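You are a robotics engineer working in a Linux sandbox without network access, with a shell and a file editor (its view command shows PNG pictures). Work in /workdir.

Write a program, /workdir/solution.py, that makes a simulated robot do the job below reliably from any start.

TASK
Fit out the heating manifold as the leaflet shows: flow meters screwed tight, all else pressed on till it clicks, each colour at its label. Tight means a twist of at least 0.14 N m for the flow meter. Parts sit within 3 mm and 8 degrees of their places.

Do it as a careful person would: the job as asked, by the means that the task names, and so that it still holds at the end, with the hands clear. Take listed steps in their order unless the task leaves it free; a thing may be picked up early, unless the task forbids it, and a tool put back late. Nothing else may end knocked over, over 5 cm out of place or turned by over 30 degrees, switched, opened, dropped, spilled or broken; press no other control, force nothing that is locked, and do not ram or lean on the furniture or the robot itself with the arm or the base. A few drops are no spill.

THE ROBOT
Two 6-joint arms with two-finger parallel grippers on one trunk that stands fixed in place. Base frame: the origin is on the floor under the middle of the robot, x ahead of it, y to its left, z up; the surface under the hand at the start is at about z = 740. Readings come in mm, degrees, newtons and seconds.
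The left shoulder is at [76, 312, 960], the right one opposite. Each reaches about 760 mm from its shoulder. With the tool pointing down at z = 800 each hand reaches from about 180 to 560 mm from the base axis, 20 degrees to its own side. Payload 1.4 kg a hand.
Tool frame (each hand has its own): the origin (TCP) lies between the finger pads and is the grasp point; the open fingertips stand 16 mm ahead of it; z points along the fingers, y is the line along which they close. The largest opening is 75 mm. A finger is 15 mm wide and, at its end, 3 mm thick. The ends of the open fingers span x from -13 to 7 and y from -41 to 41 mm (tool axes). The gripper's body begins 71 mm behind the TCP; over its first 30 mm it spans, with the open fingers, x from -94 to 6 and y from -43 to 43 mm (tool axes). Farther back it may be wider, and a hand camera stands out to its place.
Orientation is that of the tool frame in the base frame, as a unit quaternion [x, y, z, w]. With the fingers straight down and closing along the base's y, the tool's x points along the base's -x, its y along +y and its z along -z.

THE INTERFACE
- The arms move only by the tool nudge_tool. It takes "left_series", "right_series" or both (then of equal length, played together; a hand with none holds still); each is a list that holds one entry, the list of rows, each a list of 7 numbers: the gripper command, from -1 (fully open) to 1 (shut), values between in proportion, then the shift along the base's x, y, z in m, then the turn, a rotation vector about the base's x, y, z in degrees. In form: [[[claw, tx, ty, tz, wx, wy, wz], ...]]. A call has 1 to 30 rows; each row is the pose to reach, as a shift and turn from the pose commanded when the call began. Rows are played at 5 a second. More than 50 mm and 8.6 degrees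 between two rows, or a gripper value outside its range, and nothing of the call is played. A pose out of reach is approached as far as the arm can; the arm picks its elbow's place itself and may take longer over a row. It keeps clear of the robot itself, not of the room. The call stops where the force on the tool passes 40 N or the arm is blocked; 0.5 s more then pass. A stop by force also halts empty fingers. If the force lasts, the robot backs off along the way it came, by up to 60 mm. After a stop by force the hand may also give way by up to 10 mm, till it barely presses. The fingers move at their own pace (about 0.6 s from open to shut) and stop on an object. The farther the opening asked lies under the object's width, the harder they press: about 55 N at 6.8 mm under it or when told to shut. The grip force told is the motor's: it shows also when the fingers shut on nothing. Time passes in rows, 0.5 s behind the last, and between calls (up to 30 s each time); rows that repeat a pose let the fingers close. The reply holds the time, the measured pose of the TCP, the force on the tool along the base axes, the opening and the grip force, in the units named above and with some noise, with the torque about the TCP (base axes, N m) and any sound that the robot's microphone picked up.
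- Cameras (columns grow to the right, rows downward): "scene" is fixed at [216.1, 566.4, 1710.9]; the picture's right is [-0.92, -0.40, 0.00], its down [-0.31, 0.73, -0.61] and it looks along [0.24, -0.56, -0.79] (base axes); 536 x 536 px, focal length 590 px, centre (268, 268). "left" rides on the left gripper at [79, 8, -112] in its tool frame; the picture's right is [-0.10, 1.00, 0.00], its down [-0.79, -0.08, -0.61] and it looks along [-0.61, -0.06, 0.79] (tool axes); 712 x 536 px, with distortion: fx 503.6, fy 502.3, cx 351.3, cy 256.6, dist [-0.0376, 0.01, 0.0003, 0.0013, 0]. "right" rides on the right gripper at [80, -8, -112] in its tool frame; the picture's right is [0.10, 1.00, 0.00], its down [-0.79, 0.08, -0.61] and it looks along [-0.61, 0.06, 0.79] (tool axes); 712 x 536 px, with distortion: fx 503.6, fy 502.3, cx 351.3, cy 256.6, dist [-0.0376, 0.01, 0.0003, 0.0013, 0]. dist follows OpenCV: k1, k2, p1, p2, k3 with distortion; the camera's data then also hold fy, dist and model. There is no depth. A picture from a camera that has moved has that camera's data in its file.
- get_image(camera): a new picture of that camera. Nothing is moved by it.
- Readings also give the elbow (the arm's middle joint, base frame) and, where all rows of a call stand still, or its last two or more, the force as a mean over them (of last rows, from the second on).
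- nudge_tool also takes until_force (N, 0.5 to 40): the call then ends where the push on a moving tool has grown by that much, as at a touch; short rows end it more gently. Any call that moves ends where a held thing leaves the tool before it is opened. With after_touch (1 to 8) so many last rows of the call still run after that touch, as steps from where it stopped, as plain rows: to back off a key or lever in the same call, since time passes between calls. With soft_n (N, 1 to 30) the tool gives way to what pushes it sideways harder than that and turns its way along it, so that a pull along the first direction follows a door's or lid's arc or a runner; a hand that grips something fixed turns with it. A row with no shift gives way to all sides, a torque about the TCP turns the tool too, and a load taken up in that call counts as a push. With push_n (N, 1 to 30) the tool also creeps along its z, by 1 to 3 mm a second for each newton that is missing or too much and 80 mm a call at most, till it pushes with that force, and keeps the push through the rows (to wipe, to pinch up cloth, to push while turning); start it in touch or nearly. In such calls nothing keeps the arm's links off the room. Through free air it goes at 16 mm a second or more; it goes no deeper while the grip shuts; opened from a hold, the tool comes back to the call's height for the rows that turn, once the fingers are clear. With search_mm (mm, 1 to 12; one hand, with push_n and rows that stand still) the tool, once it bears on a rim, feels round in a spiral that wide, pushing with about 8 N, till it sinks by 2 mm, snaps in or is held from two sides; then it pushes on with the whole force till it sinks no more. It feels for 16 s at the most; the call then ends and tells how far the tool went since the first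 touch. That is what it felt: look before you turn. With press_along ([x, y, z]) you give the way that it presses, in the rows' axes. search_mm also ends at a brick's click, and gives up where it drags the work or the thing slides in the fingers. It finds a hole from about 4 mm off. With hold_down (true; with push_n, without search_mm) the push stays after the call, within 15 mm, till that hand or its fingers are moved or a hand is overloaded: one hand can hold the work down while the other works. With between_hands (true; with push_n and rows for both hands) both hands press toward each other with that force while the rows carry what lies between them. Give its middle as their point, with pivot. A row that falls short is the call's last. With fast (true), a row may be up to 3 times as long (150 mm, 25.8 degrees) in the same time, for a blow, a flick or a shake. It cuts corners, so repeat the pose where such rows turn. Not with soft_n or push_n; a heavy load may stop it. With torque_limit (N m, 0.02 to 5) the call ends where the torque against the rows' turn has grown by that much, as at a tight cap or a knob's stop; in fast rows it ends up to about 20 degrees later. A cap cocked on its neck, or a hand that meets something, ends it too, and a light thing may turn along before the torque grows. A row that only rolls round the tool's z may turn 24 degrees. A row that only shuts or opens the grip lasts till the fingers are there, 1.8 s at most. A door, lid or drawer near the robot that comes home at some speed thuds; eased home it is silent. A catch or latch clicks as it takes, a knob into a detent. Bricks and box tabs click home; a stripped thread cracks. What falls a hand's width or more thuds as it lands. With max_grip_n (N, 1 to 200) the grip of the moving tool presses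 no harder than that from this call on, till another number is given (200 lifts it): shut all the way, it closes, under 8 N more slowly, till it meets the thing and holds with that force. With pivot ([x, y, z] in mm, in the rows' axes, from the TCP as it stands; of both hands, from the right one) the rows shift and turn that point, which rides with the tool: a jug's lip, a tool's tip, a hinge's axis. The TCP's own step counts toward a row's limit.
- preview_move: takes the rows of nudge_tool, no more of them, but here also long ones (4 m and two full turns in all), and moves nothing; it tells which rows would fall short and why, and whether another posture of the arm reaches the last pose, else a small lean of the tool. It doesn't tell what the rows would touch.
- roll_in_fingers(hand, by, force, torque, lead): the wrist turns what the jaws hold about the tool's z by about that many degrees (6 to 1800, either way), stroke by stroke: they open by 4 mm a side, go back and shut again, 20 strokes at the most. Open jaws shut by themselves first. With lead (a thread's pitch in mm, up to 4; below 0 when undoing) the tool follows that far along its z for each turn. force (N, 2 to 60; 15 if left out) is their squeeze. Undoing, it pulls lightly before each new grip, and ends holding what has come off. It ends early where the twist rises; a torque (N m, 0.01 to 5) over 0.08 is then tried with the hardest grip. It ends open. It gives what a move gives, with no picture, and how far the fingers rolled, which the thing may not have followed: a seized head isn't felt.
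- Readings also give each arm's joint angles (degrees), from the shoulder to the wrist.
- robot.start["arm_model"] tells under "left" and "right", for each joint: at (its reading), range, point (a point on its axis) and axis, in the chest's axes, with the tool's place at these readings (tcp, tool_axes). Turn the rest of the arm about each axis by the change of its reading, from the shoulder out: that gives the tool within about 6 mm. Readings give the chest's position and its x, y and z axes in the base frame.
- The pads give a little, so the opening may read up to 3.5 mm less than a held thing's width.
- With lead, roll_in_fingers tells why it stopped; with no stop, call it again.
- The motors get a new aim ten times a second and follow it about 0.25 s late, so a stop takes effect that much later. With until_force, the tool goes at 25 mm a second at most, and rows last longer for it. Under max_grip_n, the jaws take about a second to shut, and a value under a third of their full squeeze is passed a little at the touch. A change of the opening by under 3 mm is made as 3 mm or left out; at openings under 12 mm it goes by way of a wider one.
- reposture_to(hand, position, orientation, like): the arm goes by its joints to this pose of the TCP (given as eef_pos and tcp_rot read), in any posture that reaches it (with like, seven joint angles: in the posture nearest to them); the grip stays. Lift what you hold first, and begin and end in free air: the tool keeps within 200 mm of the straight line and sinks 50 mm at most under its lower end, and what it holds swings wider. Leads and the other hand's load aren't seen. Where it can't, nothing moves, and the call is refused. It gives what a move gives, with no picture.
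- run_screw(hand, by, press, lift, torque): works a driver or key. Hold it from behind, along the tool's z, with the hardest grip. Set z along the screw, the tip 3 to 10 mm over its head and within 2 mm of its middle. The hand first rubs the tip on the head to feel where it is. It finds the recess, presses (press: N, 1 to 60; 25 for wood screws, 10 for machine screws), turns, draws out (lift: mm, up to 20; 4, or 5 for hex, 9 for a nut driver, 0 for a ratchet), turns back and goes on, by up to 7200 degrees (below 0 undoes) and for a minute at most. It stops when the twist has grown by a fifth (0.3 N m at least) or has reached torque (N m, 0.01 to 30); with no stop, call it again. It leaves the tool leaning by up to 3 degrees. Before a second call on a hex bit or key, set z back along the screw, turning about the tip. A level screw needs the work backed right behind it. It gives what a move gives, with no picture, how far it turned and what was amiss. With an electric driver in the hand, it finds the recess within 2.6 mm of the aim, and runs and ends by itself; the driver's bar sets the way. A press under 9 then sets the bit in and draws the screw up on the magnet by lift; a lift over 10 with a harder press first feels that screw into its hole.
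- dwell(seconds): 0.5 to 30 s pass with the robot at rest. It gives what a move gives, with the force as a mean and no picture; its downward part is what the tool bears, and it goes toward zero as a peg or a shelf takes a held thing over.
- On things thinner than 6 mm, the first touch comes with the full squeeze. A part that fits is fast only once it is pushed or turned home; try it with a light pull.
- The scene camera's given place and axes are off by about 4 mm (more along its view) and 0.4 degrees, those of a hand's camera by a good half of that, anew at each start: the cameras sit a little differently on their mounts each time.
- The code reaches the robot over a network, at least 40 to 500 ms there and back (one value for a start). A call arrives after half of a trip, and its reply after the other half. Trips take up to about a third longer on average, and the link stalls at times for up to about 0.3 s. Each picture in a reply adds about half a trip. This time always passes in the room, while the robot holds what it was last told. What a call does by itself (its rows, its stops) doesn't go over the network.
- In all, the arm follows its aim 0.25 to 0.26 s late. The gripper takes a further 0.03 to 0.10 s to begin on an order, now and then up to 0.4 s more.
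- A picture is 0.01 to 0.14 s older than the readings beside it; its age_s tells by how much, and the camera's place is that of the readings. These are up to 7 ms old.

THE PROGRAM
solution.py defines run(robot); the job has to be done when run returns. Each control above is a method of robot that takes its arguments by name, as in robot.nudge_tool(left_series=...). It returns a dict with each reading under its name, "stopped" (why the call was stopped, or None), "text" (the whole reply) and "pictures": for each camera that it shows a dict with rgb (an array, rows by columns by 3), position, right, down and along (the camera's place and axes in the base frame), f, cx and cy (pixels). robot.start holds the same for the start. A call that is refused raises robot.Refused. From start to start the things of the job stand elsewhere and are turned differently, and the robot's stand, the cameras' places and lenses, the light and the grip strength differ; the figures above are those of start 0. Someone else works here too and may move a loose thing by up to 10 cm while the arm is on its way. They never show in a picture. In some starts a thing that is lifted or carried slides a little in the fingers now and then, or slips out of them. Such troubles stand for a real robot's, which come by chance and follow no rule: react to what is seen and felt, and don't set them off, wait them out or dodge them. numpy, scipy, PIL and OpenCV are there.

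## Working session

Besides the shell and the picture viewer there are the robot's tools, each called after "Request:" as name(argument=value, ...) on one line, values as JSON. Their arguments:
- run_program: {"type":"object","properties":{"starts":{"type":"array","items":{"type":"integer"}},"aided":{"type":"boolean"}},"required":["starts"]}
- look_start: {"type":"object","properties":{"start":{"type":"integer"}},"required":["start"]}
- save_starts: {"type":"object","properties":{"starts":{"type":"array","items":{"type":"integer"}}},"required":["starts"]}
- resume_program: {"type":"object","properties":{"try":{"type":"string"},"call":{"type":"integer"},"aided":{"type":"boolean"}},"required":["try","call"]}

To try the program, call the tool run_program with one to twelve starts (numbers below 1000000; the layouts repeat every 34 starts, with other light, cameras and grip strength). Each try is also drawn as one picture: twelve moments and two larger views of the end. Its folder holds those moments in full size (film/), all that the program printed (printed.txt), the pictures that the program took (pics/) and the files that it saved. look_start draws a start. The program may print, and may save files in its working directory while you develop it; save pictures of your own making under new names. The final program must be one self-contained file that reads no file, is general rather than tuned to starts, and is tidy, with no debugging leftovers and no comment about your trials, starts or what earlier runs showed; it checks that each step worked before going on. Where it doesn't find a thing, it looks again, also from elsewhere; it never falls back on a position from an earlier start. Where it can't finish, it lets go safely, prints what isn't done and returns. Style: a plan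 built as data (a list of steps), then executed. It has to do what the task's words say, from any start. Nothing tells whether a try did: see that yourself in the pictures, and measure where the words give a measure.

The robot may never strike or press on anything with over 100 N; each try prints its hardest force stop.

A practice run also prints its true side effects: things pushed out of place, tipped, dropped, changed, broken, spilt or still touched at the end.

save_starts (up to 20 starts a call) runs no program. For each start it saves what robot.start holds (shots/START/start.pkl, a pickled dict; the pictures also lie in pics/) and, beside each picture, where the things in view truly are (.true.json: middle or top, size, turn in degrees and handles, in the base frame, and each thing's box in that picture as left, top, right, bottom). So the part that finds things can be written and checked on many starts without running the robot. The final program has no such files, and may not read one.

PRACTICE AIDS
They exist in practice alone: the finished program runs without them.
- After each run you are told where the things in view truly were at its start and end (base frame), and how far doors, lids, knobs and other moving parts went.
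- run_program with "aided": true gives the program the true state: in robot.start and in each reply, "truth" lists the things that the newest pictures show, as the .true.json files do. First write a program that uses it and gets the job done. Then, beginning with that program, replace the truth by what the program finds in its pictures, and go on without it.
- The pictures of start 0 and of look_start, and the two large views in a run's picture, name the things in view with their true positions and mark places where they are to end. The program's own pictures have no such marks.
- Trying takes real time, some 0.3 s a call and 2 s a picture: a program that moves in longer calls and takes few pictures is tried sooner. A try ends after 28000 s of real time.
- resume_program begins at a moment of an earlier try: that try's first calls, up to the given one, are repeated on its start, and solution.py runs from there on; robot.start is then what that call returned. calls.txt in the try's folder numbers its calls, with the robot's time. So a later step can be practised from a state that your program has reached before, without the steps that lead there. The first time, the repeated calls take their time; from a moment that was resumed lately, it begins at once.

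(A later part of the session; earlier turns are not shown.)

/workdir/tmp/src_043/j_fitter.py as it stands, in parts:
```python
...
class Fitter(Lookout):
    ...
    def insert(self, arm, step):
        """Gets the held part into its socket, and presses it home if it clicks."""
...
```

Request:
run_program(starts=[305,306,307,308,309,310,311,312,313,314,315,316])

```text
start 305: the program ran to its end; ended at 2302 s after 960 calls; force stops 0; side effects: none; picture: runs/043_start305/film.png
truly, at the start (base frame, mm): flow meter middle [393.0, 285.0, 777.0], turned -102.0 degrees; flow meter middle [453.0, 272.0, 777.0], turned -102.0 degrees; flow meter middle [514.0, 259.0, 777.0], turned -102.0 degrees; flow meter middle [574.0, 246.0, 777.0], turned -102.0 degrees; lock collar middle [334.0, -213.0, 750.0], turned -91.0 degrees; lock collar middle [508.0, -290.0, 750.0], turned -81.0 degrees; lock collar middle [586.0, -300.0, 750.0], turned -85.0 degrees; lock collar middle [699.0, -301.0, 750.0], turned -65.0 degrees; valve head middle [576.0, -406.0, 766.0], turned -93.0 degrees; valve head middle [353.0, -284.0, 766.0], turned -116.0 degrees; valve head middle [692.0, -409.0, 766.0], turned -104.0 degrees; valve head middle [456.0, -370.0, 766.0], turned -62.0 degrees; pipe thermometer middle [405.0, 343.0, 759.0], turned -102.0 degrees; pipe thermometer middle [466.0, 330.0, 759.0], turned -102.0 degrees; wing handle middle [518.0, -446.0, 752.0], turned -87.0 degrees; wing handle middle [624.0, -372.0, 752.0], turned -83.0 degrees
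truly, at the end (base frame, mm): flow meter middle [485.0, -50.0, 834.0], turned -142.0 degrees; flow meter middle [485.0, -160.0, 834.0], turned -169.0 degrees; flow meter middle [485.0, -105.0, 834.0], turned -143.0 degrees; flow meter middle [485.0, 5.0, 834.0], turned -129.0 degrees; lock collar middle [485.0, 5.0, 824.0], turned -68.0 degrees; lock collar middle [485.0, -50.0, 824.0], turned 17.0 degrees; lock collar middle [485.0, -105.0, 824.0], turned -18.0 degrees; lock collar middle [485.0, -160.0, 824.0], turned -50.0 degrees; valve head middle [585.0, 5.0, 864.0], turned -48.0 degrees; valve head middle [585.0, -50.0, 864.0], turned -101.0 degrees; valve head middle [585.0, -105.0, 864.0], turned -52.0 degrees; valve head middle [585.0, -160.0, 864.0], turned -9.0 degrees; pipe thermometer middle [485.0, 65.0, 816.0], turned -90.0 degrees; pipe thermometer middle [585.0, 65.0, 853.0], turned -89.0 degrees; wing handle middle [485.0, 125.0, 818.0], turned -90.0 degrees; wing handle middle [585.0, 125.0, 854.0], turned -91.0 degrees
The manifold is fitted out.

start 306: the program ran to its end; ended at 2459 s after 973 calls; force stops 0; side effects: none; picture: runs/043_start306/film.png
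truly, at the start (base frame, mm): flow meter middle [422.0, 259.0, 777.0], turned -80.0 degrees; flow meter middle [544.0, 280.0, 777.0], turned -80.0 degrees; flow meter middle [606.0, 291.0, 777.0], turned -80.0 degrees; lock collar middle [400.0, -180.0, 750.0], turned -90.0 degrees; lock collar middle [424.0, -331.0, 750.0], turned -72.0 degrees; lock collar middle [683.0, -230.0, 750.0], turned -86.0 degrees; lock collar middle [538.0, -306.0, 750.0], turned -100.0 degrees; valve head middle [583.0, -385.0, 766.0], turned -91.0 degrees; valve head middle [334.0, -349.0, 766.0], turned -51.0 degrees; valve head middle [752.0, -348.0, 766.0], turned -75.0 degrees; valve head middle [515.0, -382.0, 766.0], turned -92.0 degrees; pipe thermometer middle [412.0, 319.0, 759.0], turned -80.0 degrees; pipe thermometer middle [473.0, 329.0, 759.0], turned -80.0 degrees; wing handle middle [464.0, -430.0, 752.0], turned -82.0 degrees; wing handle middle [513.0, -481.0, 752.0], turned -79.0 degrees; air vent middle [534.0, 340.0, 775.0], turned -80.0 degrees
truly, at the end (base frame, mm): flow meter middle [485.0, 5.0, 834.0], turned -111.0 degrees; flow meter middle [485.0, -160.0, 834.0], turned -132.0 degrees; flow meter middle [485.0, -105.0, 834.0], turned -132.0 degrees; flow meter middle [485.0, -50.0, 834.0], turned -125.0 degrees; lock collar middle [485.0, -50.0, 824.0], turned -58.0 degrees; lock collar middle [485.0, 5.0, 824.0], turned -20.0 degrees; lock collar middle [485.0, -160.0, 824.0], turned -87.0 degrees; lock collar middle [485.0, -105.0, 824.0], turned -85.0 degrees; valve head middle [585.0, 5.0, 864.0], turned -53.0 degrees; valve head middle [585.0, -50.0, 864.0], turned 32.0 degrees; valve head middle [585.0, -105.0, 864.0], turned -23.0 degrees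; valve head middle [585.0, -160.0, 864.0], turned -39.0 degrees; pipe thermometer middle [485.0, 65.0, 817.0], turned -91.0 degrees; pipe thermometer middle [585.0, 65.0, 853.0], turned -89.0 degrees; wing handle middle [485.0, 125.0, 818.0], turned 90.0 degrees; wing handle middle [585.0, 125.0, 854.0], turned 89.0 degrees
The manifold is fitted out.

start 307: the program ran to its end; ended at 2256 s after 986 calls; force stops 0; side effects: none; picture: runs/043_start307/film.png
truly, at the start (base frame, mm): flow meter middle [393.0, 236.0, 777.0], turned -85.0 degrees; flow meter middle [455.0, 242.0, 777.0], turned -85.0 degrees; flow meter middle [516.0, 247.0, 777.0], turned -85.0 degrees; flow meter middle [578.0, 253.0, 777.0], turned -85.0 degrees; lock collar middle [292.0, -207.0, 750.0], turned -122.0 degrees; lock collar middle [500.0, -304.0, 750.0], turned -64.0 degrees; lock collar middle [586.0, -302.0, 750.0], turned -104.0 degrees; lock collar middle [641.0, -330.0, 750.0], turned -93.0 degrees; valve head middle [574.0, -386.0, 766.0], turned -78.0 degrees; valve head middle [378.0, -403.0, 766.0], turned -102.0 degrees; valve head middle [688.0, -400.0, 766.0], turned -60.0 degrees; valve head middle [496.0, -374.0, 766.0], turned -66.0 degrees; pipe thermometer middle [387.0, 296.0, 759.0], turned -85.0 degrees; pipe thermometer middle [449.0, 301.0, 759.0], turned -85.0 degrees; wing handle middle [471.0, -465.0, 752.0], turned -80.0 degrees; wing handle middle [574.0, -484.0, 752.0], turned -123.0 degrees
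truly, at the end (base frame, mm): flow meter middle [485.0, -160.0, 834.0], turned -145.0 degrees; flow meter middle [485.0, 5.0, 834.0], turned -115.0 degrees; flow meter middle [485.0, -50.0, 834.0], turned -137.0 degrees; flow meter middle [485.0, -105.0, 834.0], turned -145.0 degrees; lock collar middle [485.0, 5.0, 824.0], turned -92.0 degrees; lock collar middle [485.0, -50.0, 824.0], turned 34.0 degrees; lock collar middle [485.0, -160.0, 824.0], turned -149.0 degrees; lock collar middle [485.0, -105.0, 824.0], turned -86.0 degrees; valve head middle [585.0, 5.0, 864.0], turned -42.0 degrees; valve head middle [585.0, -50.0, 864.0], turned -42.0 degrees; valve head middle [585.0, -105.0, 864.0], turned -15.0 degrees; valve head middle [585.0, -160.0, 864.0], turned -13.0 degrees; pipe thermometer middle [485.0, 65.0, 817.0], turned -91.0 degrees; pipe thermometer middle [585.0, 65.0, 853.0], turned -89.0 degrees; wing handle middle [485.0, 125.0, 818.0], turned 90.0 degrees; wing handle middle [585.0, 125.0, 854.0], turned -91.0 degrees
The manifold is fitted out.

start 308: the program ran to its end; ended at 2951 s after 1065 calls; force stops 1, the hardest at 40 N; side effects: none; picture: runs/043_start308/film.png
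truly, at the start (base frame, mm): flow meter middle [377.0, 252.0, 777.0], turned -84.0 degrees; flow meter middle [439.0, 259.0, 777.0], turned -84.0 degrees; flow meter middle [501.0, 266.0, 777.0], turned -84.0 degrees; flow meter middle [562.0, 273.0, 777.0], turned -84.0 degrees; lock collar middle [315.0, -196.0, 750.0], turned -87.0 degrees; lock collar middle [493.0, -316.0, 750.0], turned -84.0 degrees; lock collar middle [558.0, -288.0, 750.0], turned -111.0 degrees; lock collar middle [658.0, -349.0, 750.0], turned -91.0 degrees; valve head middle [572.0, -375.0, 766.0], turned -72.0 degrees; valve head middle [373.0, -260.0, 766.0], turned -85.0 degrees; valve head middle [735.0, -394.0, 766.0], turned -102.0 degrees; valve head middle [414.0, -370.0, 766.0], turned -112.0 degrees; pipe thermometer middle [371.0, 311.0, 759.0], turned -84.0 degrees; pipe thermometer middle [432.0, 318.0, 759.0], turned -84.0 degrees; wing handle middle [487.0, -397.0, 752.0], turned -99.0 degrees; wing handle middle [602.0, -468.0, 752.0], turned -127.0 degrees
truly, at the end (base frame, mm): flow meter middle [485.0, 5.0, 834.0], turned -106.0 degrees; flow meter middle [485.0, -50.0, 834.0], turned -129.0 degrees; flow meter middle [485.0, -160.0, 834.0], turned -99.0 degrees; flow meter middle [485.0, -105.0, 834.0], turned -140.0 degrees; lock collar middle [485.0, -50.0, 824.0], turned -64.0 degrees; lock collar middle [485.0, 5.0, 824.0], turned -38.0 degrees; lock collar middle [485.0, -160.0, 824.0], turned -156.0 degrees; lock collar middle [485.0, -105.0, 824.0], turned -76.0 degrees; valve head middle [585.0, 5.0, 864.0], turned -35.0 degrees; valve head middle [585.0, -50.0, 865.0], turned -47.0 degrees; valve head middle [585.0, -105.0, 864.0], turned -57.0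 degrees; valve head middle [585.0, -160.0, 864.0], turned -59.0 degrees; pipe thermometer middle [485.0, 65.0, 817.0], turned -89.0 degrees; pipe thermometer middle [585.0, 65.0, 852.0], turned -89.0 degrees; wing handle middle [485.0, 125.0, 818.0], turned 90.0 degrees; wing handle middle [585.0, 125.0, 854.0], turned -91.0 degrees
Trying to press on the air vent at the return bar: the left arm was stopped: stopped in row 7 (left hand): the held thing left the tool; the commanded pose is now the measured one.
The manifold is fitted out.

start 309: the program ran to its end; ended at 2560 s after 1042 calls; force stops 0; side effects: none; picture: runs/043_start309/film.png
truly, at the start (base frame, mm): flow meter middle [343.0, 224.0, 777.0], turned -73.0 degrees; flow meter middle [402.0, 241.0, 777.0], turned -73.0 degrees; flow meter middle [462.0, 259.0, 777.0], turned -73.0 degrees; flow meter middle [521.0, 277.0, 777.0], turned -73.0 degrees; lock collar middle [344.0, -223.0, 750.0], turned -90.0 degrees; lock collar middle [449.0, -305.0, 750.0], turned -82.0 degrees; lock collar middle [547.0, -298.0, 750.0], turned -78.0 degrees; lock collar middle [715.0, -264.0, 750.0], turned -101.0 degrees; valve head middle [562.0, -397.0, 766.0], turned -81.0 degrees; valve head middle [417.0, -398.0, 766.0], turned -109.0 degrees; valve head middle [703.0, -358.0, 766.0], turned -87.0 degrees; valve head middle [488.0, -367.0, 766.0], turned -77.0 degrees; pipe thermometer middle [326.0, 281.0, 759.0], turned -73.0 degrees; pipe thermometer middle [385.0, 299.0, 759.0], turned -73.0 degrees; wing handle middle [501.0, -478.0, 752.0], turned -79.0 degrees; wing handle middle [614.0, -465.0, 752.0], turned -73.0 degrees
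truly, at the end (base frame, mm): flow meter middle [485.0, 5.0, 834.0], turned -96.0 degrees; flow meter middle [485.0, -50.0, 834.0], turned -134.0 degrees; flow meter middle [485.0, -160.0, 834.0], turned -147.0 degrees; flow meter middle [485.0, -105.0, 834.0], turned -149.0 degrees; lock collar middle [485.0, -50.0, 824.0], turned -45.0 degrees; lock collar middle [485.0, 5.0, 824.0], turned -36.0 degrees; lock collar middle [485.0, -105.0, 824.0], turned 58.0 degrees; lock collar middle [485.0, -160.0, 824.0], turned -79.0 degrees; valve head middle [585.0, 5.0, 864.0], turned -44.0 degrees; valve head middle [585.0, -50.0, 864.0], turned -34.0 degrees; valve head middle [585.0, -105.0, 864.0], turned -33.0 degrees; valve head middle [585.0, -160.0, 864.0], turned -24.0 degrees; pipe thermometer middle [485.0, 65.0, 816.0], turned -90.0 degrees; pipe thermometer middle [585.0, 65.0, 853.0], turned -89.0 degrees; wing handle middle [485.0, 125.0, 818.0], turned 90.0 degrees; wing handle middle [585.0, 125.0, 854.0], turned 91.0 degrees
Trying to press on the yellow valve head at circuit 2: the part is not where it was.
The manifold is fitted out.

start 310: the program ran to its end; ended at 2713 s after 1060 calls; force stops 0; side effects: none; picture: runs/043_start310/film.png
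truly, at the start (base frame, mm): flow meter middle [476.0, 323.0, 777.0], turned -113.0 degrees; flow meter middle [534.0, 299.0, 777.0], turned -113.0 degrees; flow meter middle [591.0, 275.0, 777.0], turned -113.0 degrees; flow meter middle [648.0, 251.0, 777.0], turned -113.0 degrees; lock collar middle [381.0, -213.0, 750.0], turned -106.0 degrees; lock collar middle [584.0, -309.0, 750.0], turned -58.0 degrees; lock collar middle [679.0, -270.0, 750.0], turned -57.0 degrees; valve head middle [559.0, -399.0, 766.0], turned -90.0 degrees; valve head middle [366.0, -365.0, 766.0], turned -66.0 degrees; valve head middle [644.0, -439.0, 766.0], turned -101.0 degrees; valve head middle [449.0, -382.0, 766.0], turned -115.0 degrees; pipe thermometer middle [500.0, 378.0, 759.0], turned -113.0 degrees; pipe thermometer middle [557.0, 354.0, 759.0], turned -113.0 degrees; wing handle middle [474.0, -481.0, 752.0], turned -93.0 degrees; wing handle middle [585.0, -500.0, 752.0], turned -98.0 degrees; air vent middle [614.0, 330.0, 775.0], turned -113.0 degrees
truly, at the end (base frame, mm): flow meter middle [485.0, -160.0, 834.0], turned -150.0 degrees; flow meter middle [485.0, 5.0, 834.0], turned -150.0 degrees; flow meter middle [485.0, -50.0, 834.0], turned -160.0 degrees; flow meter middle [485.0, -105.0, 834.0], turned -165.0 degrees; lock collar middle [485.0, 5.0, 824.0], turned -76.0 degrees; lock collar middle [485.0, -105.0, 824.0], turned 29.0 degrees; lock collar middle [485.0, -50.0, 824.0], turned 47.0 degrees; lock collar middle [485.0, -160.0, 824.0], turned -41.0 degrees; valve head middle [585.0, 5.0, 864.0], turned -46.0 degrees; valve head middle [585.0, -50.0, 864.0], turned -6.0 degrees; valve head middle [585.0, -105.0, 864.0], turned -41.0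 degrees; valve head middle [585.0, -160.0, 864.0], turned -55.0 degrees; pipe thermometer middle [485.0, 65.0, 817.0], turned -91.0 degrees; pipe thermometer middle [585.0, 65.0, 852.0], turned -90.0 degrees; wing handle middle [485.0, 125.0, 818.0], turned -90.0 degrees; wing handle middle [585.0, 125.0, 854.0], turned 89.0 degrees
Trying to press on the air vent at the flow bar: the right arm was stopped: stopped in row 5 (right hand): the held thing left the tool; the commanded pose is now the measured one.
The manifold is fitted out.

start 311: the program ran to its end; ended at 2547 s after 1011 calls; force stops 0; side effects: none; picture: runs/043_start311/film.png
truly, at the start (base frame, mm): flow meter middle [456.0, 254.0, 777.0], turned -74.0 degrees; flow meter middle [516.0, 270.0, 777.0], turned -74.0 degrees; flow meter middle [575.0, 287.0, 777.0], turned -74.0 degrees; flow meter middle [635.0, 304.0, 777.0], turned -74.0 degrees; lock collar middle [378.0, -285.0, 750.0], turned -81.0 degrees; lock collar middle [483.0, -297.0, 750.0], turned -103.0 degrees; lock collar middle [559.0, -314.0, 750.0], turned -85.0 degrees; lock collar middle [670.0, -298.0, 750.0], turned -98.0 degrees; valve head middle [565.0, -397.0, 766.0], turned -76.0 degrees; valve head middle [302.0, -303.0, 766.0], turned -69.0 degrees; valve head middle [687.0, -391.0, 766.0], turned -82.0 degrees; valve head middle [414.0, -387.0, 766.0], turned -73.0 degrees; pipe thermometer middle [440.0, 311.0, 759.0], turned -74.0 degrees; pipe thermometer middle [500.0, 328.0, 759.0], turned -74.0 degrees; wing handle middle [410.0, -504.0, 752.0], turned -57.0 degrees; wing handle middle [496.0, -373.0, 752.0], turned -79.0 degrees
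truly, at the end (base frame, mm): flow meter middle [485.0, 5.0, 834.0], turned -104.0 degrees; flow meter middle [485.0, -160.0, 834.0], turned -86.0 degrees; flow meter middle [485.0, -50.0, 834.0], turned -128.0 degrees; flow meter middle [485.0, -105.0, 834.0], turned -145.0 degrees; lock collar middle [485.0, -50.0, 824.0], turned -27.0 degrees; lock collar middle [485.0, -105.0, 824.0], turned 18.0 degrees; lock collar middle [485.0, 5.0, 824.0], turned -39.0 degrees; lock collar middle [485.0, -160.0, 824.0], turned -84.0 degrees; valve head middle [585.0, 5.0, 864.0], turned -39.0 degrees; valve head middle [585.0, -50.0, 864.0], turned -93.0 degrees; valve head middle [585.0, -105.0, 864.0], turned -29.0 degrees; valve head middle [585.0, -160.0, 864.0], turned -13.0 degrees; pipe thermometer middle [485.0, 65.0, 817.0], turned -91.0 degrees; pipe thermometer middle [585.0, 65.0, 852.0], turned -90.0 degrees; wing handle middle [485.0, 125.0, 818.0], turned 90.0 degrees; wing handle middle [585.0, 125.0, 854.0], turned 89.0 degrees
Trying to press on the yellow valve head at circuit 2: the part is not where it was.
Trying to press on the air vent at the return bar: the fingers do not get hold of the part.
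The manifold is fitted out.

start 312: the program ran to its end; ended at 2439 s after 1020 calls; force stops 0; side effects: none; picture: runs/043_start312/film.png
truly, at the start (base frame, mm): flow meter middle [447.0, 299.0, 777.0], turned -103.0 degrees; flow meter middle [507.0, 285.0, 777.0], turned -103.0 degrees; flow meter middle [567.0, 271.0, 777.0], turned -103.0 degrees; flow meter middle [628.0, 257.0, 777.0], turned -103.0 degrees; lock collar middle [425.0, -322.0, 750.0], turned -91.0 degrees; lock collar middle [398.0, -214.0, 750.0], turned -59.0 degrees; lock collar middle [544.0, -308.0, 750.0], turned -97.0 degrees; lock collar middle [644.0, -303.0, 750.0], turned -84.0 degrees; valve head middle [562.0, -398.0, 766.0], turned -92.0 degrees; valve head middle [305.0, -258.0, 766.0], turned -94.0 degrees; valve head middle [660.0, -406.0, 766.0], turned -65.0 degrees; valve head middle [422.0, -388.0, 766.0], turned -115.0 degrees; pipe thermometer middle [460.0, 358.0, 759.0], turned -103.0 degrees; pipe thermometer middle [521.0, 344.0, 759.0], turned -103.0 degrees; wing handle middle [358.0, -482.0, 752.0], turned -49.0 degrees; wing handle middle [472.0, -496.0, 752.0], turned -72.0 degrees
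truly, at the end (base frame, mm): flow meter middle [486.0, 6.0, 834.0], turned -141.0 degrees; flow meter middle [486.0, -49.0, 834.0], turned -162.0 degrees; flow meter middle [485.0, -159.0, 834.0], turned -163.0 degrees; flow meter middle [485.0, -104.0, 834.0], turned -149.0 degrees; lock collar middle [485.0, -104.0, 824.0], turned -61.0 degrees; lock collar middle [486.0, 6.0, 824.0], turned -29.0 degrees; lock collar middle [486.0, -49.0, 824.0], turned -21.0 degrees; lock collar middle [485.0, -159.0, 824.0], turned -78.0 degrees; valve head middle [586.0, 5.0, 864.0], turned -54.0 degrees; valve head middle [586.0, -50.0, 864.0], turned -124.0 degrees; valve head middle [585.0, -105.0, 864.0], turned -12.0 degrees; valve head middle [585.0, -160.0, 864.0], turned -55.0 degrees; pipe thermometer middle [486.0, 66.0, 818.0], turned -89.0 degrees; pipe thermometer middle [586.0, 65.0, 853.0], turned -89.0 degrees; wing handle middle [486.0, 126.0, 818.0], turned 90.0 degrees; wing handle middle [586.0, 125.0, 854.0], turned 90.0 degrees
The manifold is fitted out.

start 313: the program ran to its end; ended at 2541 s after 1023 calls; force stops 0; side effects: none; picture: runs/043_start313/film.png
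truly, at the start (base frame, mm): flow meter middle [332.0, 326.0, 777.0], turned -121.0 degrees; flow meter middle [386.0, 294.0, 777.0], turned -121.0 degrees; flow meter middle [439.0, 262.0, 777.0], turned -121.0 degrees; flow meter middle [492.0, 230.0, 777.0], turned -121.0 degrees; lock collar middle [339.0, -196.0, 750.0], turned -109.0 degrees; lock collar middle [481.0, -290.0, 750.0], turned -98.0 degrees; lock collar middle [575.0, -310.0, 750.0], turned -73.0 degrees; lock collar middle [727.0, -285.0, 750.0], turned -79.0 degrees; valve head middle [565.0, -403.0, 766.0], turned -81.0 degrees; valve head middle [390.0, -388.0, 766.0], turned -110.0 degrees; valve head middle [725.0, -385.0, 766.0], turned -88.0 degrees; valve head middle [501.0, -399.0, 766.0], turned -76.0 degrees; pipe thermometer middle [363.0, 377.0, 759.0], turned -121.0 degrees; pipe thermometer middle [416.0, 345.0, 759.0], turned -121.0 degrees; wing handle middle [436.0, -498.0, 752.0], turned -66.0 degrees; wing handle middle [675.0, -482.0, 752.0], turned -75.0 degrees
truly, at the end (base frame, mm): flow meter middle [485.0, -160.0, 834.0], turned 133.0 degrees; flow meter middle [485.0, 5.0, 834.0], turned -159.0 degrees; flow meter middle [485.0, -105.0, 834.0], turned -166.0 degrees; flow meter middle [485.0, -50.0, 834.0], turned -173.0 degrees; lock collar middle [485.0, -50.0, 824.0], turned -79.0 degrees; lock collar middle [485.0, -105.0, 824.0], turned 29.0 degrees; lock collar middle [485.0, 5.0, 824.0], turned -28.0 degrees; lock collar middle [485.0, -160.0, 824.0], turned -63.0 degrees; valve head middle [585.0, 5.0, 864.0], turned -44.0 degrees; valve head middle [585.0, -50.0, 864.0], turned -50.0 degrees; valve head middle [585.0, -105.0, 864.0], turned -42.0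 degrees; valve head middle [585.0, -160.0, 864.0], turned -15.0 degrees; pipe thermometer middle [485.0, 65.0, 817.0], turned -91.0 degrees; pipe thermometer middle [585.0, 65.0, 853.0], turned -90.0 degrees; wing handle middle [485.0, 125.0, 818.0], turned 90.0 degrees; wing handle middle [585.0, 125.0, 854.0], turned 89.0 degrees
Trying to press on the air vent at the flow bar: the right arm was stopped: stopped in row 7 (right hand): the held thing left the tool; the commanded pose is now the measured one.
Trying to press on the air vent at the flow bar: the part has to be taken in another way.
The manifold is fitted out.

start 314: the program ran to its end; ended at 2474 s after 1031 calls; force stops 1, the hardest at 40 N; side effects: none; picture: runs/043_start314/film.png
truly, at the start (base frame, mm): flow meter middle [470.0, 230.0, 777.0], turned -80.0 degrees; flow meter middle [532.0, 241.0, 777.0], turned -80.0 degrees; flow meter middle [593.0, 251.0, 777.0], turned -80.0 degrees; flow meter middle [654.0, 262.0, 777.0], turned -80.0 degrees; lock collar middle [360.0, -278.0, 750.0], turned -111.0 degrees; lock collar middle [509.0, -336.0, 750.0], turned -93.0 degrees; lock collar middle [688.0, -240.0, 750.0], turned -64.0 degrees; lock collar middle [704.0, -299.0, 750.0], turned -93.0 degrees; valve head middle [573.0, -379.0, 766.0], turned -109.0 degrees; valve head middle [383.0, -392.0, 766.0], turned -103.0 degrees; valve head middle [662.0, -380.0, 766.0], turned -73.0 degrees; valve head middle [480.0, -395.0, 766.0], turned -81.0 degrees; pipe thermometer middle [460.0, 289.0, 759.0], turned -80.0 degrees; pipe thermometer middle [521.0, 300.0, 759.0], turned -80.0 degrees; wing handle middle [398.0, -479.0, 752.0], turned -103.0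 degrees; wing handle middle [451.0, -518.0, 752.0], turned -130.0 degrees
truly, at the end (base frame, mm): flow meter middle [485.0, -50.0, 834.0], turned -126.0 degrees; flow meter middle [485.0, 5.0, 834.0], turned -111.0 degrees; flow meter middle [485.0, -160.0, 834.0], turned -102.0 degrees; flow meter middle [485.0, -105.0, 834.0], turned -139.0 degrees; lock collar middle [485.0, 5.0, 824.0], turned -73.0 degrees; lock collar middle [485.0, -50.0, 824.0], turned -55.0 degrees; lock collar middle [485.0, -105.0, 824.0], turned -71.0 degrees; lock collar middle [485.0, -160.0, 824.0], turned -70.0 degrees; valve head middle [585.0, 5.0, 864.0], turned -72.0 degrees; valve head middle [585.0, -50.0, 864.0], turned -43.0 degrees; valve head middle [585.0, -105.0, 864.0], turned -21.0 degrees; valve head middle [585.0, -160.0, 864.0], turned -20.0 degrees; pipe thermometer middle [485.0, 65.0, 817.0], turned -90.0 degrees; pipe thermometer middle [585.0, 65.0, 853.0], turned -90.0 degrees; wing handle middle [485.0, 125.0, 818.0], turned 90.0 degrees; wing handle middle [585.0, 125.0, 854.0], turned -90.0 degrees
Trying to press on the air vent at the return bar: the part is not where it was.
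Trying to press on the air vent at the return bar: the part is not where it was.
Trying to press on the air vent at the flow bar: the part is not where it was.
The manifold is fitted out.

start 315: the program ran to its end; ended at 2973 s after 1084 calls; force stops 0; side effects: none; picture: runs/043_start315/film.png
truly, at the start (base frame, mm): flow meter middle [493.0, 294.0, 777.0], turned -98.0 degrees; flow meter middle [554.0, 285.0, 777.0], turned -98.0 degrees; flow meter middle [615.0, 277.0, 777.0], turned -98.0 degrees; flow meter middle [677.0, 268.0, 777.0], turned -98.0 degrees; lock collar middle [401.0, -231.0, 750.0], turned -88.0 degrees; lock collar middle [442.0, -308.0, 750.0], turned -113.0 degrees; lock collar middle [514.0, -294.0, 750.0], turned -69.0 degrees; lock collar middle [635.0, -291.0, 750.0], turned -100.0 degrees; valve head middle [560.0, -361.0, 766.0], turned -86.0 degrees; valve head middle [324.0, -271.0, 766.0], turned -112.0 degrees; valve head middle [631.0, -393.0, 766.0], turned -87.0 degrees; valve head middle [479.0, -395.0, 766.0], turned -114.0 degrees; pipe thermometer middle [501.0, 353.0, 759.0], turned -98.0 degrees; pipe thermometer middle [562.0, 345.0, 759.0], turned -98.0 degrees; wing handle middle [423.0, -378.0, 752.0], turned -80.0 degrees; wing handle middle [654.0, -483.0, 752.0], turned -126.0 degrees
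truly, at the end (base frame, mm): flow meter middle [485.0, 5.0, 834.0], turned -133.0 degrees; flow meter middle [485.0, -50.0, 834.0], turned -144.0 degrees; flow meter middle [485.0, -105.0, 834.0], turned -151.0 degrees; flow meter middle [485.0, -160.0, 834.0], turned -161.0 degrees; lock collar middle [485.0, -50.0, 824.0], turned -36.0 degrees; lock collar middle [485.0, 5.0, 824.0], turned -68.0 degrees; lock collar middle [485.0, -105.0, 824.0], turned -46.0 degrees; lock collar middle [485.0, -160.0, 824.0], turned -69.0 degrees; valve head middle [585.0, 5.0, 864.0], turned -48.0 degrees; valve head middle [585.0, -50.0, 865.0], turned -112.0 degrees; valve head middle [585.0, -105.0, 864.0], turned -34.0 degrees; valve head middle [585.0, -160.0, 864.0], turned -54.0 degrees; pipe thermometer middle [485.0, 65.0, 817.0], turned -90.0 degrees; pipe thermometer middle [585.0, 65.0, 853.0], turned -89.0 degrees; wing handle middle [485.0, 125.0, 818.0], turned -90.0 degrees; wing handle middle [585.0, 125.0, 854.0], turned 88.0 degrees
Trying to press on the blue wing handle at the return bar: the part is not where it was.
Trying to press on the air vent at the return bar: the left arm was stopped: stopped in row 8 (left hand): the held thing left the tool; the commanded pose is now the measured one.
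The manifold is fitted out.

start 316: the program ran to its end; ended at 2270 s after 1003 calls; force stops 0; side effects: none; picture: runs/043_start316/film.png
truly, at the start (base frame, mm): flow meter middle [365.0, 271.0, 777.0], turned -86.0 degrees; flow meter middle [427.0, 275.0, 777.0], turned -86.0 degrees; flow meter middle [489.0, 280.0, 777.0], turned -86.0 degrees; flow meter middle [551.0, 284.0, 777.0], turned -86.0 degrees; lock collar middle [337.0, -207.0, 750.0], turned -70.0 degrees; lock collar middle [489.0, -333.0, 750.0], turned -77.0 degrees; lock collar middle [564.0, -315.0, 750.0], turned -102.0 degrees; lock collar middle [696.0, -187.0, 750.0], turned -70.0 degrees; valve head middle [582.0, -390.0, 766.0], turned -89.0 degrees; valve head middle [410.0, -428.0, 766.0], turned -114.0 degrees; valve head middle [727.0, -302.0, 766.0], turned -100.0 degrees; valve head middle [522.0, -430.0, 766.0], turned -91.0 degrees; pipe thermometer middle [361.0, 331.0, 759.0], turned -86.0 degrees; pipe thermometer middle [423.0, 335.0, 759.0], turned -86.0 degrees; wing handle middle [449.0, -503.0, 752.0], turned -79.0 degrees; wing handle middle [600.0, -508.0, 752.0], turned -71.0 degrees
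truly, at the end (base frame, mm): flow meter middle [485.0, -50.0, 834.0], turned -123.0 degrees; flow meter middle [485.0, -160.0, 834.0], turned -144.0 degrees; flow meter middle [485.0, -105.0, 834.0], turned -138.0 degrees; flow meter middle [485.0, 5.0, 834.0], turned -121.0 degrees; lock collar middle [485.0, -50.0, 824.0], turned -32.0 degrees; lock collar middle [485.0, -105.0, 824.0], turned -2.0 degrees; lock collar middle [485.0, 5.0, 824.0], turned -57.0 degrees; lock collar middle [485.0, -160.0, 824.0], turned -85.0 degrees; valve head middle [585.0, 5.0, 864.0], turned -52.0 degrees; valve head middle [585.0, -50.0, 864.0], turned -46.0 degrees; valve head middle [585.0, -105.0, 864.0], turned -64.0 degrees; valve head middle [585.0, -160.0, 864.0], turned -31.0 degrees; pipe thermometer middle [485.0, 65.0, 817.0], turned -90.0 degrees; pipe thermometer middle [585.0, 65.0, 853.0], turned -89.0 degrees; wing handle middle [485.0, 125.0, 818.0], turned 90.0 degrees; wing handle middle [585.0, 125.0, 854.0], turned 89.0 degrees
The manifold is fitted out.
```

```bash
cd /workdir; cmp solution.py tmp/final_043.py && echo same; ls runs | tail -15; ls runs/043_start308 runs/043_start308/film; ls runs/043_start308/pics | tail -12
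```

```text
same
042_start302
042_start303
042_start304
043_start305
043_start306
043_start307
043_start308
043_start309
043_start310
043_start311
043_start312
043_start313
043_start314
043_start315
043_start316
runs/043_start308:
calls.txt
film
film.png
pics
printed.txt
solution.py

runs/043_start308/film:
00_0s.png
01_82s.png
02_135s.png
03_279s.png
04_445s.png
05_757s.png
06_931s.png
07_1282s.png
08_1581s.png
09_2156s.png
10_2521s.png
11_2951s.png
974_left.json
974_left.png
977_left.json
977_left.png
979_left.json
979_left.png
990_left.json
990_left.png
992_left.json
992_left.png
999_left.json
999_left.png
```

View /workdir/runs/043_start308/film.png

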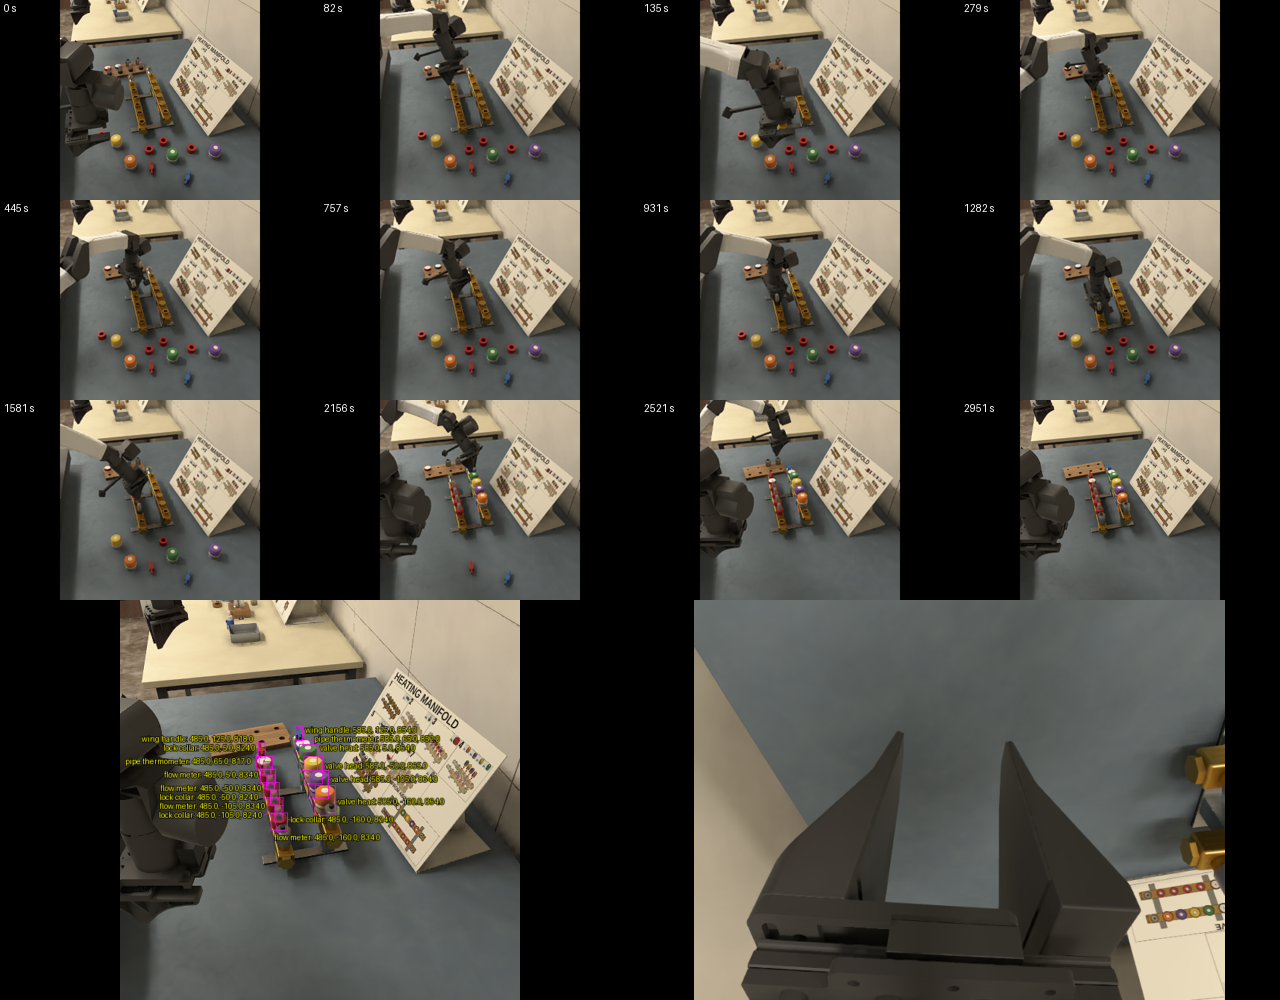

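```bash
cd /workdir; for s in 305 306 307 308 309 310 311 312 313 314 315 316; do echo "== $s"; cat runs/043_start$s/printed.txt | tail -8; ls runs/043_start$s/pics/*.png | sed 's/.*\///' | sort -n | tail -8 | tr '\n' ' '; echo; done; grep -n -i -E "stop|force" runs/043_start308/calls.txt | head -20; head -5 runs/043_start308/calls.txt; tail -30 runs/043_start308/calls.txt | cut -c1-200
```

```text
== 305
The manifold is fitted out.
993_right.png 998_right.png 1001_right.png 1003_right.png 1017_left.png 1020_left.png 1023_left.png 1027_left.png 
== 306
The manifold is fitted out.
1011_right.png 1013_right.png 1018_right.png 1022_right.png 1024_right.png 1036_left.png 1039_left.png 1042_left.png 
== 307
The manifold is fitted out.
1021_right.png 1026_right.png 1029_right.png 1031_right.png 1044_left.png 1048_left.png 1051_left.png 1054_left.png 
== 308
Trying to press on the air vent at the return bar: the left arm was stopped: stopped in row 7 (left hand): the held thing left the tool; the commanded pose is now the measured one.
The manifold is fitted out.
1103_right.png 1111_right.png 1114_right.png 1116_right.png 1129_left.png 1132_left.png 1135_left.png 1138_left.png 
== 309
Trying to press on the yellow valve head at circuit 2: the part is not where it was.
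The manifold is fitted out.
1078_right.png 1080_right.png 1088_right.png 1091_right.png 1093_right.png 1106_left.png 1109_left.png 1113_left.png 
== 310
Trying to press on the air vent at the flow bar: the right arm was stopped: stopped in row 5 (right hand): the held thing left the tool; the commanded pose is now the measured one.
The manifold is fitted out.
1096_right.png 1098_right.png 1105_right.png 1108_right.png 1110_right.png 1125_left.png 1128_left.png 1131_left.png 
== 311
Trying to press on the yellow valve head at circuit 2: the part is not where it was.
Trying to press on the air vent at the return bar: the fingers do not get hold of the part.
The manifold is fitted out.
1048_right.png 1053_right.png 1056_right.png 1058_right.png 1071_left.png 1074_left.png 1077_left.png 1080_left.png 
== 312
The manifold is fitted out.
1058_right.png 1063_right.png 1066_right.png 1068_right.png 1080_left.png 1083_left.png 1086_left.png 1090_left.png 
== 313
Trying to press on the air vent at the flow bar: the right arm was stopped: stopped in row 7 (right hand): the held thing left the tool; the commanded pose is now the measured one.
Trying to press on the air vent at the flow bar: the part has to be taken in another way.
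The manifold is fitted out.
1059_right.png 1061_right.png 1068_right.png 1071_right.png 1073_right.png 1086_left.png 1089_left.png 1092_left.png 
== 314
Trying to press on the air vent at the return bar: the part is not where it was.
Trying to press on the air vent at the return bar: the part is not where it was.
Trying to press on the air vent at the flow bar: the part is not where it was.
The manifold is fitted out.
1063_right.png 1069_right.png 1072_right.png 1074_right.png 1091_left.png 1094_left.png 1097_left.png 1100_left.png 
== 315
Trying to press on the blue wing handle at the return bar: the part is not where it was.
Trying to press on the air vent at the return bar: the left arm was stopped: stopped in row 8 (left hand): the held thing left the tool; the commanded pose is now the measured one.
The manifold is fitted out.
1124_right.png 1130_right.png 1133_right.png 1135_right.png 1149_left.png 1152_left.png 1155_left.png 1158_left.png 
== 316
The manifold is fitted out.
1037_right.png 1040_right.png 1046_right.png 1049_right.png 1051_right.png 1066_left.png 1069_left.png 1072_left.png 
1 1.1 s reposture_to
2 3.3 s nudge_tool
3 4.5 s reposture_to
4 10.1 s nudge_tool
5 10.6 s get_image
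1036 2879.4 s get_image
1037 2880.9 s reposture_to
1038 2886.8 s nudge_tool
1039 2887.3 s get_image
1040 2889.9 s nudge_tool
1041 2890.4 s get_image
1042 2895.2 s nudge_tool
1043 2899.7 s nudge_tool
1044 2904.2 s nudge_tool
1045 2906.5 s nudge_tool
1046 2909.9 s nudge_tool
1047 2911.4 s nudge_tool
1048 2913.0 s nudge_tool
1049 2915.9 s nudge_tool
1050 2917.1 s reposture_to
1051 2921.8 s nudge_tool
1052 2923.1 s reposture_to
1053 2928.2 s nudge_tool
1054 2928.7 s get_image
1055 2930.5 s reposture_to
1056 2933.1 s nudge_tool
1057 2933.6 s get_image
1058 2935.4 s reposture_to
1059 2937.8 s nudge_tool
1060 2938.3 s get_image
1061 2940.1 s reposture_to
1062 2943.8 s nudge_tool
1063 2944.3 s get_image
1064 2946.1 s reposture_to
1065 2950.6 s nudge_tool
```

```bash
cd /workdir; python3 - <<'E'
import glob,os,cv2,numpy as np
for part,ss in enumerate([range(305,308),range(308,311),range(311,314),range(314,317)]):
    rows=[]
    for s in ss:
        fs=sorted(glob.glob(f'runs/043_start{s}/pics/*.png'),key=lambda f:int(os.path.basename(f).split('_')[0]))
        L=[f for f in fs if 'left' in f][-3:]
        R=[f for f in fs if 'right' in f][-1:]
        ims=[]
        for f in R+L:
            im=cv2.imread(f); im=cv2.resize(im,(534,402))
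            cv2.putText(im,f'{s} {os.path.basename(f)}',(5,20),0,0.6,(0,255,255),2); ims.append(im)
        rows.append(np.hstack(ims))
    cv2.imwrite(f'tmp/end043_{part}.png',np.vstack(rows))
E
```

```text
(no output)
```

View /workdir/tmp/end043_1.png

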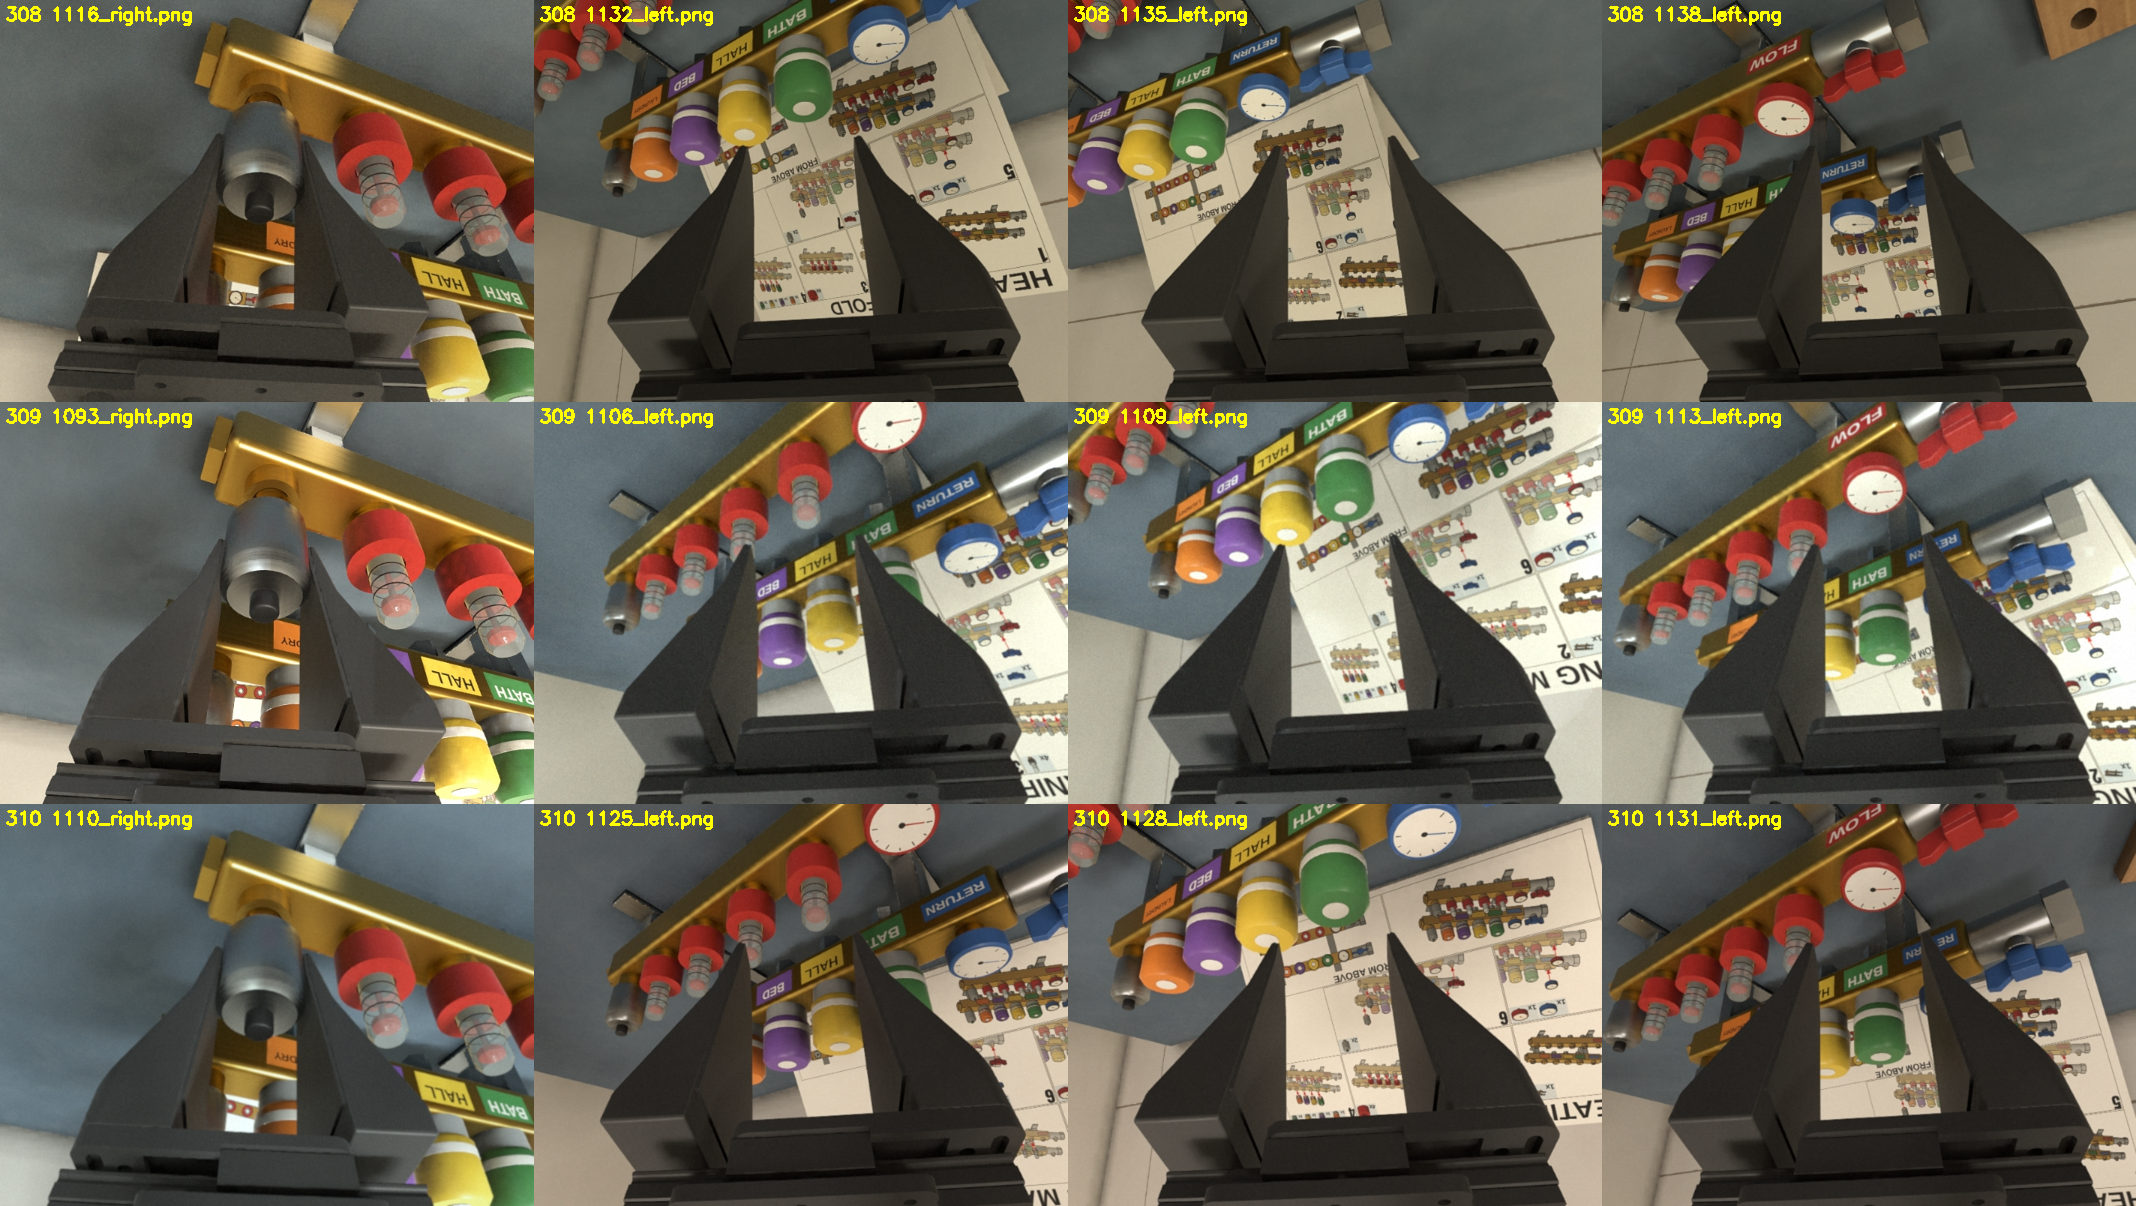

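```bash
cd /workdir; python3 - <<'E'
import glob,os,cv2,numpy as np
for part,ss in enumerate([range(305,309),range(309,313),range(313,317)]):
    rows=[]
    for s in ss:
        fs=sorted(glob.glob(f'runs/043_start{s}/pics/*.png'),key=lambda f:int(os.path.basename(f).split('_')[0]))
        L=[]
        for f in fs[::-1]:
            if 'left' in f: L.insert(0,f)
            else: break
        ims=[]
        for f in L[-4:]:
            im=cv2.imread(f)[:400,:620][::-1,::-1].copy(); im=cv2.resize(im,(527,340))
            cv2.putText(im,f'{s} {os.path.basename(f)}',(5,20),0,0.6,(0,255,255),2); ims.append(im)
        while len(ims)<4: ims.append(np.zeros_like(ims[0]))
        rows.append(np.hstack(ims))
    cv2.imwrite(f'tmp/end043b_{part}.png',np.vstack(rows))
E
```

```text
(no output)
```

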